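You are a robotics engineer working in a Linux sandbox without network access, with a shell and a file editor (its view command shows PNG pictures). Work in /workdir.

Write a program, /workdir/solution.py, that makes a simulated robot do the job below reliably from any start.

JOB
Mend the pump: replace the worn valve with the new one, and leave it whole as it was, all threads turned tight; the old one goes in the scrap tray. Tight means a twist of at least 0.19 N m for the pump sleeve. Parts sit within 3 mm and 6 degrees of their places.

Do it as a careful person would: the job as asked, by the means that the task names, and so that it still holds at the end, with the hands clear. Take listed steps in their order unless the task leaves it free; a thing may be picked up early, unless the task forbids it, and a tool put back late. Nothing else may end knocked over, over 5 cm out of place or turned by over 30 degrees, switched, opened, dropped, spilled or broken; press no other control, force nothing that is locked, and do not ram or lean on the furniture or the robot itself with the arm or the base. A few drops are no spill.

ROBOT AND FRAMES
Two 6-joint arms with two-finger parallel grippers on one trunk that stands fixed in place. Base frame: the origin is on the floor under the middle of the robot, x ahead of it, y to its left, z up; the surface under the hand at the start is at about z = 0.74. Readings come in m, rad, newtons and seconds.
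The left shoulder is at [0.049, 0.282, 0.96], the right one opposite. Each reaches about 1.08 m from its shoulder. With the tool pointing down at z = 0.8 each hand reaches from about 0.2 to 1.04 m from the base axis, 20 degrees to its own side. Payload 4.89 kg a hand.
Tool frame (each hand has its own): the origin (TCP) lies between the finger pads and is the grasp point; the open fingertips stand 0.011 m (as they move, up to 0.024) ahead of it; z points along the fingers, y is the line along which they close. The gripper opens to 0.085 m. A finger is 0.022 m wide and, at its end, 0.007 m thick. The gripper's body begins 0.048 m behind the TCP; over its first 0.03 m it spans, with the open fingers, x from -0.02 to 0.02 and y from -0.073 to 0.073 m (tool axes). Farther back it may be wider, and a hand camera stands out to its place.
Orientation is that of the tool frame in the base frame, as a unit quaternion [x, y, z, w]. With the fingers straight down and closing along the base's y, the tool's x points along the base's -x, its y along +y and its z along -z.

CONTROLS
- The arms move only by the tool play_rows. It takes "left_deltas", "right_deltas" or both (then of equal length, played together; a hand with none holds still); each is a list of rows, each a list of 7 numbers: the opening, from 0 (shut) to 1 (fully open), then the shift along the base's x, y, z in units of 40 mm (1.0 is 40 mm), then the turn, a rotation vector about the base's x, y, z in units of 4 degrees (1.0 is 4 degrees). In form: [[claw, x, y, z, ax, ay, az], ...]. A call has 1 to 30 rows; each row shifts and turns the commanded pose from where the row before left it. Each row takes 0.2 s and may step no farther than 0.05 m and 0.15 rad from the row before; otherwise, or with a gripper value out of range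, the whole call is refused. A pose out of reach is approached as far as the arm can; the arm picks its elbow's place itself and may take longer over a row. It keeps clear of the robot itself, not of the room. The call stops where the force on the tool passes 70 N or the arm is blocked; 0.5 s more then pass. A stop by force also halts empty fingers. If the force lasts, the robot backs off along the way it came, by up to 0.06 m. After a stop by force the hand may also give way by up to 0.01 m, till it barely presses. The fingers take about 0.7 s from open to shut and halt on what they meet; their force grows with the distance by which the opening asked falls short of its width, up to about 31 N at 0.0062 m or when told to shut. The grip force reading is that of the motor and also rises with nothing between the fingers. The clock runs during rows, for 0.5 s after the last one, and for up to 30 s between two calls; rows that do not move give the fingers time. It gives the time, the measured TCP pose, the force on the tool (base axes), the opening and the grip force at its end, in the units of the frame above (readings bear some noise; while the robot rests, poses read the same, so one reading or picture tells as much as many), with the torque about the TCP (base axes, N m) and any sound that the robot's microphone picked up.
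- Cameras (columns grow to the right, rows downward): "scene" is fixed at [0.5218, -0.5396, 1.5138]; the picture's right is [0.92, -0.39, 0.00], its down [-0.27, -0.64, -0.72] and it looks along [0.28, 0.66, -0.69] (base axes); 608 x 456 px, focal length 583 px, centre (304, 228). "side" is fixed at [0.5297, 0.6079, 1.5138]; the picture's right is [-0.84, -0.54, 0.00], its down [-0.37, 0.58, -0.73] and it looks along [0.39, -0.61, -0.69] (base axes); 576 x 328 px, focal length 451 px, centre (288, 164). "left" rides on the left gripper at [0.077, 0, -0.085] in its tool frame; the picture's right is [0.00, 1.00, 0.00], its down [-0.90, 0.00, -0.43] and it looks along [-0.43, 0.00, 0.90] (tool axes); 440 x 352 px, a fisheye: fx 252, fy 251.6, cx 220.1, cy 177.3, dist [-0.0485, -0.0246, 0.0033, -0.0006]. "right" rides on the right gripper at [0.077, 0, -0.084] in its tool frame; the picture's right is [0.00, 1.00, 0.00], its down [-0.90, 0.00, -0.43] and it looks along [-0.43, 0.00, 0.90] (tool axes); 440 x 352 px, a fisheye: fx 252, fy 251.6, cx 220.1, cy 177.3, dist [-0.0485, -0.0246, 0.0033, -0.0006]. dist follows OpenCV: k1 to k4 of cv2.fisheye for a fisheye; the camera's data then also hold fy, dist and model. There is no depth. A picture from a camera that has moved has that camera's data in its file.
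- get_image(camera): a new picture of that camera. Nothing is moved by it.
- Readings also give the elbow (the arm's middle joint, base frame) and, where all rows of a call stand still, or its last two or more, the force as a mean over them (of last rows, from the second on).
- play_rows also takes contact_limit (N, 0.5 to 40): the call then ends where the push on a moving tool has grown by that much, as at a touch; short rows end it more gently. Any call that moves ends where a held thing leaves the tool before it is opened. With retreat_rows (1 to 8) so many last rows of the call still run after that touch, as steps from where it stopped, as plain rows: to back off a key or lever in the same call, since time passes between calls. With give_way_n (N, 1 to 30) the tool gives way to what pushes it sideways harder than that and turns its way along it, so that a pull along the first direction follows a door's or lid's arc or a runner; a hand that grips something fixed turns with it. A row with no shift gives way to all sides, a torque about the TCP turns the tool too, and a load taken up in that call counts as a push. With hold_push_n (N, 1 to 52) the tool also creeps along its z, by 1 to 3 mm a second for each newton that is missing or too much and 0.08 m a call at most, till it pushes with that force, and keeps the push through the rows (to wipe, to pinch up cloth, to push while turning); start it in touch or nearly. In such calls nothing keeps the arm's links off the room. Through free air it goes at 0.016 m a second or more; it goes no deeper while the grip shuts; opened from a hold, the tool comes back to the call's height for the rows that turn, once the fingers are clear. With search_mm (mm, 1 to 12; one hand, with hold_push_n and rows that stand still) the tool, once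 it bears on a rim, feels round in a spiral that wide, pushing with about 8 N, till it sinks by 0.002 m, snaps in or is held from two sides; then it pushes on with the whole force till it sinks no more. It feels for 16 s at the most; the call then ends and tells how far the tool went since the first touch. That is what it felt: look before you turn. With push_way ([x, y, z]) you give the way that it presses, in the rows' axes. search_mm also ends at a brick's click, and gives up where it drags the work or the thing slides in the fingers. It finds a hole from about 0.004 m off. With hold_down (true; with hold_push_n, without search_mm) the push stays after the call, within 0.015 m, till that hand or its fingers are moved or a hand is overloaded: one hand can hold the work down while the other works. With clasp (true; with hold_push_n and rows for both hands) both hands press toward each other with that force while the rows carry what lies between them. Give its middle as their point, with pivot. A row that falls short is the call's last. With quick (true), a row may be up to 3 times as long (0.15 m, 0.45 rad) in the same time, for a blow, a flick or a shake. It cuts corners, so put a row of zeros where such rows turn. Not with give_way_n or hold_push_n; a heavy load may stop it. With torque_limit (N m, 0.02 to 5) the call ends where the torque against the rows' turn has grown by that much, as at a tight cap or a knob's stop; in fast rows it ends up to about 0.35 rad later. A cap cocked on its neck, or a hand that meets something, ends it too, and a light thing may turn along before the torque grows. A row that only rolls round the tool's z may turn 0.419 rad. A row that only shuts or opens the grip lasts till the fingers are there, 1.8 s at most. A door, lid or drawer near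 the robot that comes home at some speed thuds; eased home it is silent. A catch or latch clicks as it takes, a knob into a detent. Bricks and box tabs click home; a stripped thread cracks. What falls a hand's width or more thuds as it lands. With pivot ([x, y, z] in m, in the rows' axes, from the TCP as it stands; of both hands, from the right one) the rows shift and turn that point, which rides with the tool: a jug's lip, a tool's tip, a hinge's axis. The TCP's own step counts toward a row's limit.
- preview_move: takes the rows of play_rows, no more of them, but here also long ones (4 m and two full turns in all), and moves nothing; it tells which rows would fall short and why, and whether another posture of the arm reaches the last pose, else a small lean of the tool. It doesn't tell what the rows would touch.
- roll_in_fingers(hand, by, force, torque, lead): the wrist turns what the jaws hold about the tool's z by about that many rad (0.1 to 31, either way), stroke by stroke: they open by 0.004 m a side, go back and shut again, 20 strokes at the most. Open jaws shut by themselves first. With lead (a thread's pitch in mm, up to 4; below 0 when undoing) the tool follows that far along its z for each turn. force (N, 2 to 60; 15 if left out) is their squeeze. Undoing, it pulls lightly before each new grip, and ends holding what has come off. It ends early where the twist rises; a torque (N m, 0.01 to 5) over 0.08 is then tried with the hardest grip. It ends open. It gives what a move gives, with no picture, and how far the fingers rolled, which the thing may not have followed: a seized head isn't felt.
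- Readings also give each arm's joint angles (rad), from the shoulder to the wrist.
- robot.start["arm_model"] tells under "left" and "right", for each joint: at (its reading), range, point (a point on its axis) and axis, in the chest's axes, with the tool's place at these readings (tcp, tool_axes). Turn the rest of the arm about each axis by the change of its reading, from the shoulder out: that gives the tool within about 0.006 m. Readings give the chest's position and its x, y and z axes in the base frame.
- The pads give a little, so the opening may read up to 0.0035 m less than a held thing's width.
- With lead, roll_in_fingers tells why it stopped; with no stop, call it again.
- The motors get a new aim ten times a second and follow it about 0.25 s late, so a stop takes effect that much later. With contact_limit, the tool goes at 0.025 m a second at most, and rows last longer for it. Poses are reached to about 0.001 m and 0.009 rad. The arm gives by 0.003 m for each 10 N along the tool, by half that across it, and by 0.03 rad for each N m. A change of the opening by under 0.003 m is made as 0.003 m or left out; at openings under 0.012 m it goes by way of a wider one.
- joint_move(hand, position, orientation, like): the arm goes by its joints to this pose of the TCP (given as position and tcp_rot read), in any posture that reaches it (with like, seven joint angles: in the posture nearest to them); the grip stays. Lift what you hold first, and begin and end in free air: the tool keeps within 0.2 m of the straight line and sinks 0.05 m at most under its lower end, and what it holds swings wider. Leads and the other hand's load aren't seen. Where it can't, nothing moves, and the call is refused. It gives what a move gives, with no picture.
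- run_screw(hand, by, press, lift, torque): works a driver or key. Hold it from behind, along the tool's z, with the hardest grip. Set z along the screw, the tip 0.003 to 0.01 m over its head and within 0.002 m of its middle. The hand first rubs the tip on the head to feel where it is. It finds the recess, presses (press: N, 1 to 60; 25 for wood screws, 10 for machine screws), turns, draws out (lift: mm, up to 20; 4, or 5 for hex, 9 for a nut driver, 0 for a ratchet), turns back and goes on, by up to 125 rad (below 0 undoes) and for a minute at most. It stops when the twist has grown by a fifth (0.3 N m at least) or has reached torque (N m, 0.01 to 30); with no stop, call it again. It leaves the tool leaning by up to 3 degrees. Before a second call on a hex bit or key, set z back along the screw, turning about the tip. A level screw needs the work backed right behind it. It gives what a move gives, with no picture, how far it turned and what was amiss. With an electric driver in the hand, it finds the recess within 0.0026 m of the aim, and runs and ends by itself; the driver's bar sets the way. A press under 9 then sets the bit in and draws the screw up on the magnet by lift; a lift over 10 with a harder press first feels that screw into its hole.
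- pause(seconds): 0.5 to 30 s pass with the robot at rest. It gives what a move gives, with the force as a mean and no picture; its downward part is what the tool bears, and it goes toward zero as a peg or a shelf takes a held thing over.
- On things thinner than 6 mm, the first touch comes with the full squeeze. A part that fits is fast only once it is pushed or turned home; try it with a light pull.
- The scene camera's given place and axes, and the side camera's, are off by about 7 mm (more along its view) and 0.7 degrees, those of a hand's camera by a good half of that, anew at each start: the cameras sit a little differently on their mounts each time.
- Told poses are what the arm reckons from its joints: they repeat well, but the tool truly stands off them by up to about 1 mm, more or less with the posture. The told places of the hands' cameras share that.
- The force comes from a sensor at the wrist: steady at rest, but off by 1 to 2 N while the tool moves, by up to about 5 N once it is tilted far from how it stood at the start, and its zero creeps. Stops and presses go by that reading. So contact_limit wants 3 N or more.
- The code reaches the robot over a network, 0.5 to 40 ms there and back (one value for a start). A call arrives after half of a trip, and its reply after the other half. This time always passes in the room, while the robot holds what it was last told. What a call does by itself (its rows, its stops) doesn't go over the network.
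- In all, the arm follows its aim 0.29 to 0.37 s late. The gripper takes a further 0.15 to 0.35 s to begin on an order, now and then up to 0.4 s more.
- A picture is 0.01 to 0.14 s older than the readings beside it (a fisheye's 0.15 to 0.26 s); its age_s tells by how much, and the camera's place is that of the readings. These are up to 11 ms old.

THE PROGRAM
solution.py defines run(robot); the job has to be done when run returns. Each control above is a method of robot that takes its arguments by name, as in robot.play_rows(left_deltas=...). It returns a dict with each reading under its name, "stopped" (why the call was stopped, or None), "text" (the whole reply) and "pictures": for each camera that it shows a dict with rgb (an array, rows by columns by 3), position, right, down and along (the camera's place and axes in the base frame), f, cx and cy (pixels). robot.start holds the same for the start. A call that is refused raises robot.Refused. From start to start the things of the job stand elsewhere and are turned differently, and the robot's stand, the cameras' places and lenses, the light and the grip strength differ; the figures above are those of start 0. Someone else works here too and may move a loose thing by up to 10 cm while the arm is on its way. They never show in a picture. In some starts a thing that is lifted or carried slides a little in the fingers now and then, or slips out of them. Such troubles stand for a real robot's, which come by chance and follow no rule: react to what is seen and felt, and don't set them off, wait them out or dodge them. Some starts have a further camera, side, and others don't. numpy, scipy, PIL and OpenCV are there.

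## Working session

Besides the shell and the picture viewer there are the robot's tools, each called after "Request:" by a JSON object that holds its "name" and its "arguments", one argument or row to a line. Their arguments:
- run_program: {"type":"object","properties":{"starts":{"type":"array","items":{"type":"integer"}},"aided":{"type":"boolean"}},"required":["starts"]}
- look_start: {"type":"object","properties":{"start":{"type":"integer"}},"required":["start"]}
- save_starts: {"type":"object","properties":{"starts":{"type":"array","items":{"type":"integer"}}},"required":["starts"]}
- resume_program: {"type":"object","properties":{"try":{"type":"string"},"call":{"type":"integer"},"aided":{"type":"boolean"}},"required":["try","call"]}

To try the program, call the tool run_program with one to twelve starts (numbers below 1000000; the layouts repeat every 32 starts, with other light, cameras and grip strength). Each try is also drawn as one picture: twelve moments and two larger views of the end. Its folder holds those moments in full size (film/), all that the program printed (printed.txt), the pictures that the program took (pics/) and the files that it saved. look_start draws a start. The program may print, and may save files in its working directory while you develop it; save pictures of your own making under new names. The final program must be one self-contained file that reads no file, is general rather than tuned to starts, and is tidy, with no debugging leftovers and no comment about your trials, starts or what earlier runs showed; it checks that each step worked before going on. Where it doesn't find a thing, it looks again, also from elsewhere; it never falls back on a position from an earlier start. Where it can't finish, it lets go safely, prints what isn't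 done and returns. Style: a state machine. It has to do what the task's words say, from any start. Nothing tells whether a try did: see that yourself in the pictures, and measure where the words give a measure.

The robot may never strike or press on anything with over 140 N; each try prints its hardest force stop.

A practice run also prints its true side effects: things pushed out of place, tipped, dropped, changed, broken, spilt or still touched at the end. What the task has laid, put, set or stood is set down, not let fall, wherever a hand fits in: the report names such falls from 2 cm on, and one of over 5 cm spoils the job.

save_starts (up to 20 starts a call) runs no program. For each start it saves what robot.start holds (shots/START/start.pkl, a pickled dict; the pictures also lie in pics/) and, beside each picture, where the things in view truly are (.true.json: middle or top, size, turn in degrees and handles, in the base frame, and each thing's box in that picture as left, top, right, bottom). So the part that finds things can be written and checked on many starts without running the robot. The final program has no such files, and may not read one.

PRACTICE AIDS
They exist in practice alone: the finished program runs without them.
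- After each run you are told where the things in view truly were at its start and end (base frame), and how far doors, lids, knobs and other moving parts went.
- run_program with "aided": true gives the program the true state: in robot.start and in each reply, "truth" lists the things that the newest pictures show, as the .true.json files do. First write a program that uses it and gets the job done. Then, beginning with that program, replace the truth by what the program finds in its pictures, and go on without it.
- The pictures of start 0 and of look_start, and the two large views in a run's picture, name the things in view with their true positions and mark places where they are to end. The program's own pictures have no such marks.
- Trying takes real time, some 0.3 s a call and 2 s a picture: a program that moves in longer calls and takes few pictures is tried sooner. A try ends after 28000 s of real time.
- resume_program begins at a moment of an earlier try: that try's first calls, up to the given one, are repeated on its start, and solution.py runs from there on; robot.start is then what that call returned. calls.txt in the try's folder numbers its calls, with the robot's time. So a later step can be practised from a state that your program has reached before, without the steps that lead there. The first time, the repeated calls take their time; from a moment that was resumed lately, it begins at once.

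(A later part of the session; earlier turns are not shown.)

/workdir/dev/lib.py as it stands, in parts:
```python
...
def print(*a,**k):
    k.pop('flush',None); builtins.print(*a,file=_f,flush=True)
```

View /workdir/view/m.png

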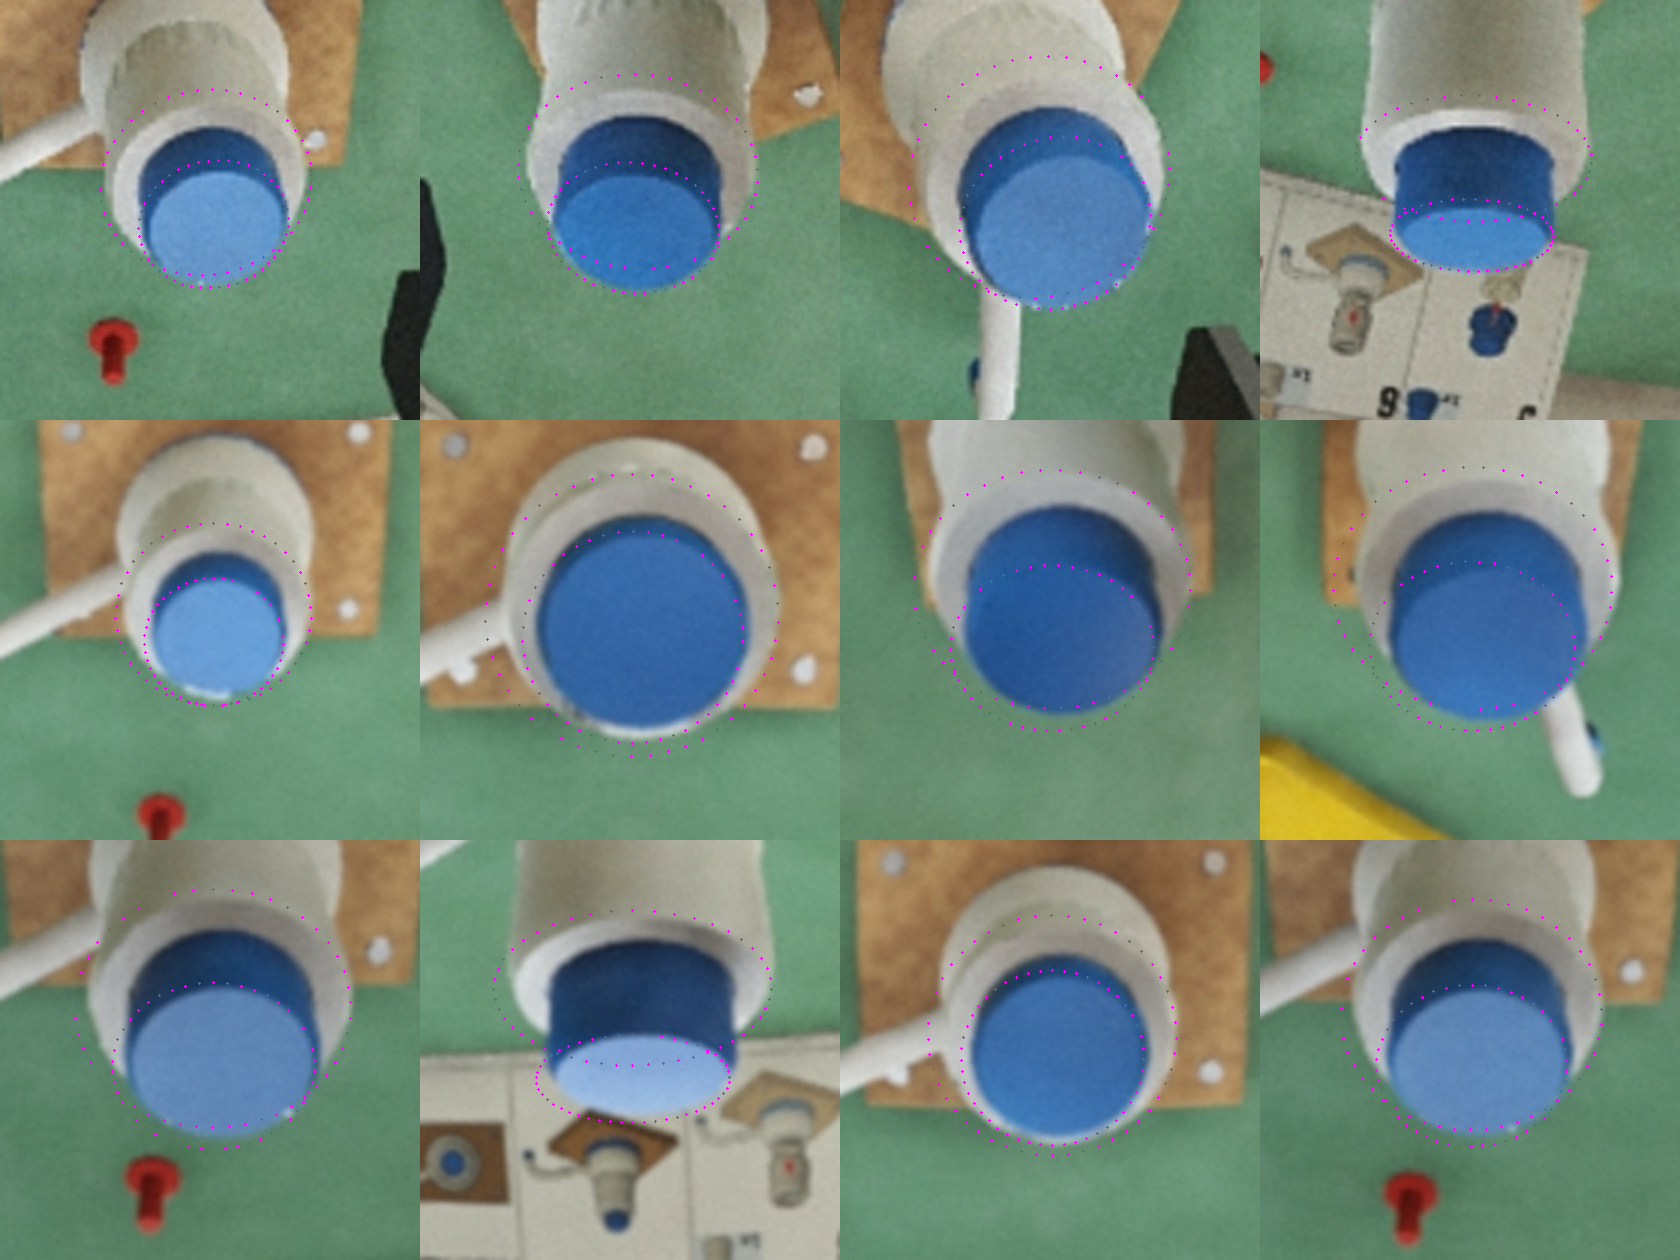

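```bash
cd /workdir && ls && ls dev view runs && cat dev/lib.py && cat dev/vis0.py && nproc && free -g
```

```text
dev
pics
runs
shots
solution.py
start0
view
dev:
e1.py
e2.py
e3.py
e4.py
e5.py
e6.py
lib.py
m0.npy
mont.py
slides.py
tab.py
vis0.py

runs:
003_start0
004_start0
005_start0
006_start0
007_start1
007_start11
007_start12
007_start16
007_start3
007_start4
007_start6
007_start9
008_start0
008_start13
008_start14
008_start17
008_start2
008_start20
008_start32
008_start5
008_start57
008_start7
008_start8
008_start91
009_start0

view:
leaf.png
m.png
scenes0.png
scenes1.png
scenes2.png
import numpy as np, cv2, pickle
from scipy.spatial.transform import Rotation as Rot
DOWN=Rot.from_quat([0,1,0,0])
def down(yaw=0.0,tilt=0.0):
    return Rot.from_euler('z',yaw)*Rot.from_euler('y',tilt)*DOWN
class Arm:
    def __init__(s,robot,hand):
        s.r=robot; s.h=hand; s.last=robot.start
        s.claw=min(1.0,robot.start[hand+'_gripper_width']/0.085)
    @property
    def p(s): return np.array(s.last[s.h+'_position'])
    @property
    def R(s): return Rot.from_quat(s.last[s.h+'_tcp_rot'])
    def show(s,tag=''):
        r=s.last;h=s.h
        print(tag,'t',r['time_s'],'p',r[h+'_position'],'eul',np.round((s.R*DOWN.inv()).as_euler('xyz',degrees=True),1),'F',r[h+'_wrist_force'],'T',r[h+'_ft_torque'],'w',r[h+'_gripper_width'],'g',r[h+'_grip_force'],'stop',r['stopped'],flush=True)
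    def rows(s,rows,**k):
        s.last=s.r.play_rows(**{s.h+'_deltas':[list(map(float,x)) for x in rows]},**k); return s.last
    def go(s,p=None,R=None,w=None,step=0.04,**k):
        p=s.p if p is None else np.array(p,float); R=s.R if R is None else R
        if w is not None: s.claw=w/0.085
        d=p-s.p; a=(R*s.R.inv()).as_rotvec()
        n=int(max(1,np.ceil(np.linalg.norm(d)/step),np.ceil(np.linalg.norm(a)/0.13)))
        row=[s.claw,*(d/n/0.04),*(np.degrees(a)/n/4)]
        while n>0:
            s.rows([row]*min(n,30),**k); n-=30
            if s.last['stopped']: break
        return s.last
    def grip(s,w,n=1):
        s.claw=w/0.085; return s.rows([[s.claw,0,0,0,0,0,0]]*n)
    def pic(s,cam=None):
        r=s.r.get_image(camera=cam or s.h); return r
def truth(r,name):
    for t in r.get('truth',[]):
        if t['name']==name and 'centre' in t: return t
def ptruth(r):
    for t in r.get('truth',[]): print('   ',{k:v for k,v in t.items() if k!='box'})
def pt(r,skip=('scrap tray','pump leaflet')):
    for t in r.get('truth',[]):
        if t['name'] not in skip: print('   ',t['name'],t['centre'],t['size'],'yaw',t['yaw'],'tilt',t['tilt'],t['foot_top_z'])
def views(a,c,zt):
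    a.go([c[0],c[1],zt+0.06],down()); a.pic()
    a.go([c[0]+0.077,c[1],zt+0.04],down()); a.pic()
    a.go([c[0]-0.03,c[1],zt+0.06],down(0,-0.5))
    a.go([c[0]-0.06,c[1],zt-0.03],down(0,-1.0)); r=a.pic(); pt(r)
    a.go([c[0]-0.06,c[1],zt+0.06],down(0,-0.5))
    a.go([c[0],c[1],zt+0.06],down())
import builtins
_f=open('log.txt','w')
def print(*a,**k):
    k.pop('flush',None); builtins.print(*a,file=_f,flush=True)
import numpy as np, cv2, pickle
from scipy.spatial.transform import Rotation as Rot
from scipy.optimize import least_squares
from PIL import Image
def cam(pic,m=np.zeros(6)):
    A=np.array([pic['right'],pic['down'],pic['along']],float)
    u,_,vt=np.linalg.svd(A);A=u@vt
    return np.array(pic['position'])+A.T@m[:3], Rot.from_rotvec(m[3:]).as_matrix()@A
def proj(pic,P,m=np.zeros(6)):
    p,A=cam(pic,m); q=(np.asarray(P)-p)@A.T
    r=np.hypot(q[...,0],q[...,1])+1e-12
    if 'dist' in pic:
        t=np.arctan2(r,q[...,2]);k=pic['dist']; s=t*(1+k[0]*t**2+k[1]*t**4+k[2]*t**6+k[3]*t**8)/r
    else: s=1/q[...,2]
    return np.stack([pic['f']*s*q[...,0]+pic['cx'],pic.get('fy',pic['f'])*s*q[...,1]+pic['cy']],-1)
def circ(c,r,n=72):
    a=np.arange(n)*2*np.pi/n; return np.asarray(c)+r*np.stack([np.cos(a),np.sin(a),0*a],1)
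def edges(pic,uv,nrm,R):
    o=np.arange(-R-1,R+1.01,0.25); pts=(uv[:,None]+o[None,:,None]*nrm[:,None]).astype(np.float32)
    s=cv2.remap(pic['rgb'].astype(np.float32),pts[...,0],pts[...,1],cv2.INTER_CUBIC)
    g=np.linalg.norm(s[:,8:]-s[:,:-8],axis=2); oo=o[4:-4]
    k=np.argmax(g*np.exp(-0.5*(oo/R)**2),1); i=np.arange(len(uv))
    w=np.maximum(g-0.6*g[i,k][:,None],0)*(np.abs(oo-oo[k][:,None])<1.5)
    return (w*oo).sum(1)/(w.sum(1)+1e-9), g[i,k]
def calib(pics,c,r=0.01825,fix=True):
    x=np.array([0,0,0,0,0,0,c[0],c[1],0.892,r],float)
    for R in (14,8,4,2,2):
        obs=[]
        for p in pics:
            uv=proj(p,circ(x[6:9],x[9]),x[:6]); t=np.roll(uv,1,0)-np.roll(uv,-1,0); n=np.stack([t[:,1],-t[:,0]],1); n/=np.linalg.norm(n,axis=1)[:,None]
            d,g=edges(p,uv,n,R); obs.append((p,uv+d[:,None]*n,n,np.minimum(g/25,1)))
        def f(x): return np.concatenate([w*((proj(p,circ(x[6:9],x[9]),x[:6])-e)*n).sum(1) for p,e,n,w in obs]+[x[:3]/0.004,x[3:6]/0.007,[(x[8]-0.892)/(0.0001 if fix else 0.003)]])
        s=least_squares(f,x,loss='soft_l1',f_scale=0.5,x_scale=0.001); x=s.x
    res=s.fun[:-7].reshape(len(pics),-1)
    return x,np.median(np.abs(res),1)
def overlay(pic,m,rings,c,box,sc):
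    im=cv2.resize(pic['rgb'][box[1]:box[3],box[0]:box[2]],None,fx=sc,fy=sc,interpolation=cv2.INTER_CUBIC).copy()
    for r,z in rings:
        uv=(proj(pic,circ([c[0],c[1],z],r,48),m)-box[:2]+0.5)*sc-0.5
        for u in uv: cv2.circle(im,(int(round(u[0])),int(round(u[1]))),1,(255,0,255),-1)
    return im
def sideplane(pic,m,c,z0,z1,half=0.045,res=0.0002):
    p,_=cam(pic,m); d=np.array([c[0]-p[0],c[1]-p[1],0]); d/=np.linalg.norm(d); e=np.array([d[1],-d[0],0])
    u,z=np.meshgrid(np.arange(-half,half,res),np.arange(z1,z0,-res))
    P=np.array([c[0],c[1],0])+u[...,None]*e+z[...,None]*np.array([0,0,1.])
    uv=proj(pic,P,m).astype(np.float32); im=cv2.remap(pic['rgb'],uv[...,0],uv[...,1],cv2.INTER_CUBIC)
    return im
2
               total        used        free      shared  buff/cache   available
Mem:               3           0           3           0           0           3
Swap:              0           0           0
```

```bash
cd /workdir && cat dev/e5.py && cat dev/e6.py && cat dev/mont.py && ls shots/0 shots/0/pics && cat shots/0/pics/000_scene.true.json
```

```text
import json
LOG=[]
def tr(a,name):
    t=truth(a.last,name)
    return t
def lean_for(base,xy,z):
    d=np.linalg.norm(np.array(xy)-base)
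    for t in np.radians(np.arange(0,50,5)):
        dz=z+0.242*np.cos(t)-0.1*np.sin(t)-0.96
        if np.hypot(np.sqrt(0.805**2-dz**2)+0.1*np.cos(t)+0.242*np.sin(t),0.133)>d: return t
    return t
def run(robot):
    T={t['name']:t for t in robot.start['truth']}
    for c in ('scene','side'):
        for t in robot.get_image(camera=c)['truth']: T[t['name']]=t
    c=np.array(T['pump sleeve']['centre'][:2]); hand='left' if c[1]>0 else 'right'; sg=1 if hand=='left' else -1
    a=Arm(robot,hand); base=np.array([0.06,0.42*sg])
    def pic(tag,cam=None):
        r=a.pic(cam); LOG.append(dict(tag=tag,cam=r['pictures'][cam or hand],truth=r['truth'],p=a.p,q=a.R.as_quat(),w=a.last[hand+'_gripper_width']))
        for t in r['truth']: T[t['name']]=t
        return r
    def rel(name,tag):
        t=truth(a.last,name)
        print('  ',tag,name,'t',a.last['time_s'],'w',a.last[hand+'_gripper_width'],'rel',None if t is None else (np.round((np.array(t['centre'])-a.p)*1000,1).tolist(),t['tilt'],t['centre']),(a.last['stopped'] or '')[:90], a.last.get('sound',''),flush=True)
        return t
    def carry(name,src,dst,hg,w,zc):
        lean=max(lean_for(base,src[:2],max(src[2]+0.1,zc-0.05)),lean_for(base,dst[:2],max(dst[2]+0.1,zc-0.05)))
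        far=src if np.linalg.norm(src[:2]-base)>np.linalg.norm(dst[:2]-base) else dst
        az=np.arctan2(*(far[:2]-base)[::-1]) if lean else 0
        R=down(az,-lean); off=np.array([0,0,hg])-R.apply([0,0,0.018])
        print(name,'lean',np.degrees(lean))
        a.go([*a.p[:2],max(a.p[2],zc)]); a.go([*(src+off)[:2],max(zc,a.p[2])],R,w=w); a.go(src+off+[0,0,0.05]); r=pic('pre '+name)
        t=truth(r,name)
        if t is not None:
            s2=np.array([*t['centre'][:2],src[2]])
            if np.linalg.norm(s2-src)>0.003: print('  MOVED',src,s2); src=s2; a.go(src+off+[0,0,0.05]); pic('pre '+name)
        if name=='pump sleeve' and src[2]>0.8:
            a.go(src+off); a.last=robot.roll_in_fingers(hand=hand,by=-20,force=30,lead=-3,torque=1.0); a.claw=0; print(a.last['text'].split('chest axes')[1][50:]); a.show()
        else:
            a.go(src+off); a.grip(0)
        pic('grip '+name); rel(name,'grip')
        z0=max(src[2],dst[2])+off[2]+0.01
        legs=[([*a.p[:2],zc],0.015),([*(dst+off)[:2],zc],0.02),(dst+off+[0,0,0.045 if dst[2]>0.8 else 0.012],0.015)]
        for k,(p,st) in enumerate(legs):
            a.go(p,R if k else None,step=st); 
            if k==2: pic('hover '+name)
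            t=rel(name,'leg%d'%k)
            if a.last[hand+'_gripper_width']<0.004 or a.last['stopped']:
                print(a.last['text'].split('chest axes')[1][50:])
                a.last=robot.pause(seconds=3); print(a.last['text'].split('chest axes')[1][50:]); a.show()
                pic('drop','scene'); pic('drop','side'); a.grip(0.085); pic('drop'); print('DROP',name,T[name]); raise StopIteration
        a.go(dst+off-[0,0,0.012],contact_limit=4,step=0.004); rel(name,'down'); pic('down '+name)
        if name=='pump sleeve' and dst[2]>0.8:
            a.last=robot.roll_in_fingers(hand=hand,by=16,force=30,lead=3,torque=0.3); print(a.last['text'].split('chest axes')[1][50:])
        a.grip(w); a.go(a.p+[0,0,0.06]); pic('after '+name); rel(name,'after')
    try:
        a.go([c[0]-0.1,c[1],1.05],down()); pic('survey')
        for yaw,dz,dx in ((0,0.10,-0.02),(0,0.03,0.03),(1.5,0.03,0),(-1.5,0.03,0),(0,0.03,0)):
            a.go([c[0]+dx,c[1],0.892+dz],down(yaw)); pic('calib')
        P=lambda x,y,z=0.74:np.array([x,y,z])
        park={'pump sleeve':P(c[0]-0.12,c[1]+0.24*sg),'pump plunger':P(c[0]-0.02,c[1]+0.24*sg),'pump bellows':P(c[0]-0.12,c[1]+0.14*sg),'valve guide':P(c[0]-0.02,c[1]+0.14*sg)}
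        spec={'pump sleeve':(0.811,0.036,0.08,0.965),'pump plunger':(0.858,0.019,0.06,0.93),'pump bellows':(0.819,0.026,0.06,0.91),'valve guide':(0.815,0.020,0.04,0.905),'worn valve':(0.811,0.026,0.035,0.905),'new valve':(0.811,0.026,0.035,0.905)}
        for n in park: carry(n,P(*c,spec[n][0]),park[n],*spec[n][1:])
        t=T['scrap tray']; t=t.get('top',t.get('centre'))
        carry('worn valve',P(*c,0.811),P(t[0],t[1],0.744),*spec['worn valve'][1:])
        carry('new valve',P(*T['new valve']['centre'][:2]),P(*c,0.811),*spec['new valve'][1:])
        for n in list(park)[::-1]: carry(n,park[n],P(*c,spec[n][0]+(0.006 if n=='pump sleeve' else 0)),*spec[n][1:])
    except StopIteration: pass
    finally: pickle.dump(LOG,open('log.pkl','wb'))
def run(robot):
    a=Arm(robot,'left'); b=Arm(robot,'right'); LOG=[]
    def pic(arm,tag):
        arm.rows([[arm.claw,0,0,0,0,0,0]]*2)
        r=arm.pic(); LOG.append(dict(tag=tag,cam=r['pictures'][arm.h],truth=r['truth'],p=arm.p,q=arm.R.as_quat(),lp=a.p,lq=a.R.as_quat(),w=a.last['left_gripper_width']))
    c=np.array([0.79,0.1])
    # right camera: calibration on the plunger, then side views of the left gripper
    for yaw,dx,z,t in ((0,-0.02,0.96,0),(1.2,-0.02,0.93,0),(-1.2,-0.02,0.93,0),(0.6,-0.04,0.93,-0.5)):
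        b.go([c[0]+dx,c[1]-0.02,z],down(yaw,t)); pic(b,'calibR')
    b.go([0.62,-0.1,1.0],down(0)); b.go([0.60,-0.08,0.99],down(np.pi/2,-1.1))
    for w,yaw in ((0.085,0),(0.085,np.pi/2),(0.04,np.pi/2),(0.01,np.pi/2)):
        a.go([0.60,0.17,0.95],down(yaw),w=w); a.grip(w); pic(b,'gripper'); a.show()
    b.go([0.45,-0.25,1.1],down())
    a.go([0.79,0.1,0.96],down(),w=0.085)
    for yaw,dx,z,t in ((0,0,0.99,0),(0,0.05,0.93,0),(1.5,0,0.92,0),(-1.5,0,0.92,0),(0,0,0.92,0),(0,-0.02,0.92,-0.5),(0,0.0,0.93,0.4),(0,0,0.93,0)):
        a.go([c[0]+dx,c[1],z],down(yaw,t)); pic(a,'calibL')
    print('small moves')
    for goal in ([0.79,0.1,0.93],[0.79,0.1,0.92],[0.7905,0.1,0.92],[0.7905,0.1005,0.92],[0.75,0.2,0.92]):
        for k in range(4):
            a.go(goal,down()); print(goal,k,np.round((a.p-goal)*1000,1),np.round((a.R*DOWN.inv()).as_rotvec(degrees=True),2))
    print('open loop z')
    for k in range(8):
        a.rows([[1,0,0,-0.05,0,0,0]]*3); print(a.p,np.round((a.R*DOWN.inv()).as_rotvec(degrees=True),2))
    for k in range(3):
        a.rows([[1,0,0,0,0,0,0]]*2); print(a.p)
    a.go([0.75,0.2,0.93]);a.go([0.79,0.1,0.93]); a.go([0.79,0.1,0.865]); a.go([0.79,0.1,0.865]); a.grip(0); a.show('grip')
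    print('undo slowly')
    for k in range(8):
        a.rows([[0,0,0,0,0,0,0.15]]*2+[[0,0,0,0,0,0,0]]*2); a.show(); print(truth(a.last,'pump sleeve')['yaw'])
    print('tighten slowly')
    for k in range(30):
        a.rows([[0,0,0,0,0,0,-0.25]]*2+[[0,0,0,0,0,0,0]]*2); a.show(); print(truth(a.last,'pump sleeve')['yaw'],a.last['text'].split('chest axes')[1][56:])
    a.grip(0.085); a.go(a.p+[0,0,0.1])
    pickle.dump(LOG,open('log.pkl','wb'))
import sys,glob
from PIL import Image, ImageDraw
out=sys.argv[1]; sc=float(sys.argv[2]); nc=int(sys.argv[3]); fs=sys.argv[4:]
crop=None
if fs[0].startswith('crop='): crop=tuple(map(int,fs[0][5:].split(','))); fs=fs[1:]
ims=[Image.open(f).convert('RGB') for f in fs]
if crop: ims=[i.crop(crop) for i in ims]
ims=[i.resize((int(i.width*sc),int(i.height*sc)),Image.LANCZOS) for i in ims]
w=max(i.width for i in ims);h=max(i.height for i in ims)
W=Image.new('RGB',(w*nc,h*((len(ims)+nc-1)//nc)))
for k,i in enumerate(ims):
    ImageDraw.Draw(i).text((3,3),fs[k].split('/')[-1],fill=(255,255,0))
    W.paste(i,((k%nc)*w,(k//nc)*h))
W.save(out)
shots/0:
pics
start.pkl

shots/0/pics:
000_left.json
000_left.png
000_left.true.json
000_right.json
000_right.png
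000_right.true.json
000_scene.json
000_scene.png
000_scene.true.json
000_side.json
000_side.png
000_side.true.json
{"time_s": 0.0, "things": [{"name": "new valve", "centre": [0.954, 0.072, 0.757], "size": [0.026, 0.026, 0.034], "yaw": 80.0, "tilt": 0, "foot_top_z": [0.74, 0.774], "box": [384, 231, 399, 250]}, {"name": "pump plunger", "centre": [0.79, 0.1, 0.875], "size": [0.046, 0.046, 0.034], "yaw": -90.0, "tilt": 0, "foot_top_z": [0.858, 0.892], "box": [291, 191, 314, 214]}, {"name": "pump sleeve", "centre": [0.79, 0.1, 0.842], "size": [0.056, 0.056, 0.062], "yaw": -90.0, "tilt": 0, "foot_top_z": [0.811, 0.873], "box": [285, 199, 320, 245]}, {"name": "scrap tray", "top": [0.724, -0.129, 0.744], "size": [0.112, 0.082], "yaw": -38.0}, {"name": "scrap tray", "centre": [0.724, -0.129, 0.751], "size": [0.13, 0.1, 0.022], "yaw": -38.0, "tilt": 0, "foot_top_z": [0.74, 0.762], "box": [272, 336, 371, 416]}]}
```

View /workdir/start0/pics/000_scene.png

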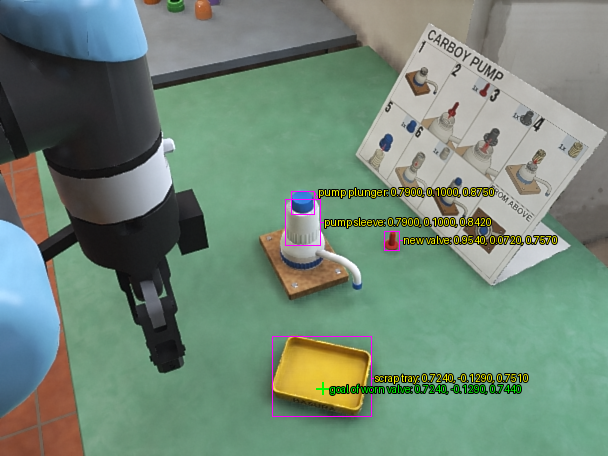

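```bash
cd /workdir && ls runs/009_start0/pics | grep png | head -30; python3 - <<'E'
import pickle,numpy as np
from PIL import Image
L=pickle.load(open('runs/009_start0/log.pkl','rb'))
ims=[l['cam']['rgb'] for l in L if l['tag']=='calibL']
W=np.vstack([np.hstack(ims[i:i+4]) for i in (0,4)])
Image.fromarray(W).save('view/m.png')
print(W.shape)
E
```

```text
000_left.png
000_right.png
000_scene.png
000_side.png
003_right.png
007_right.png
011_right.png
015_right.png
022_right.png
027_right.png
032_right.png
036_right.png
043_left.png
046_left.png
050_left.png
054_left.png
058_left.png
061_left.png
065_left.png
068_left.png
(704, 1760, 3)
```

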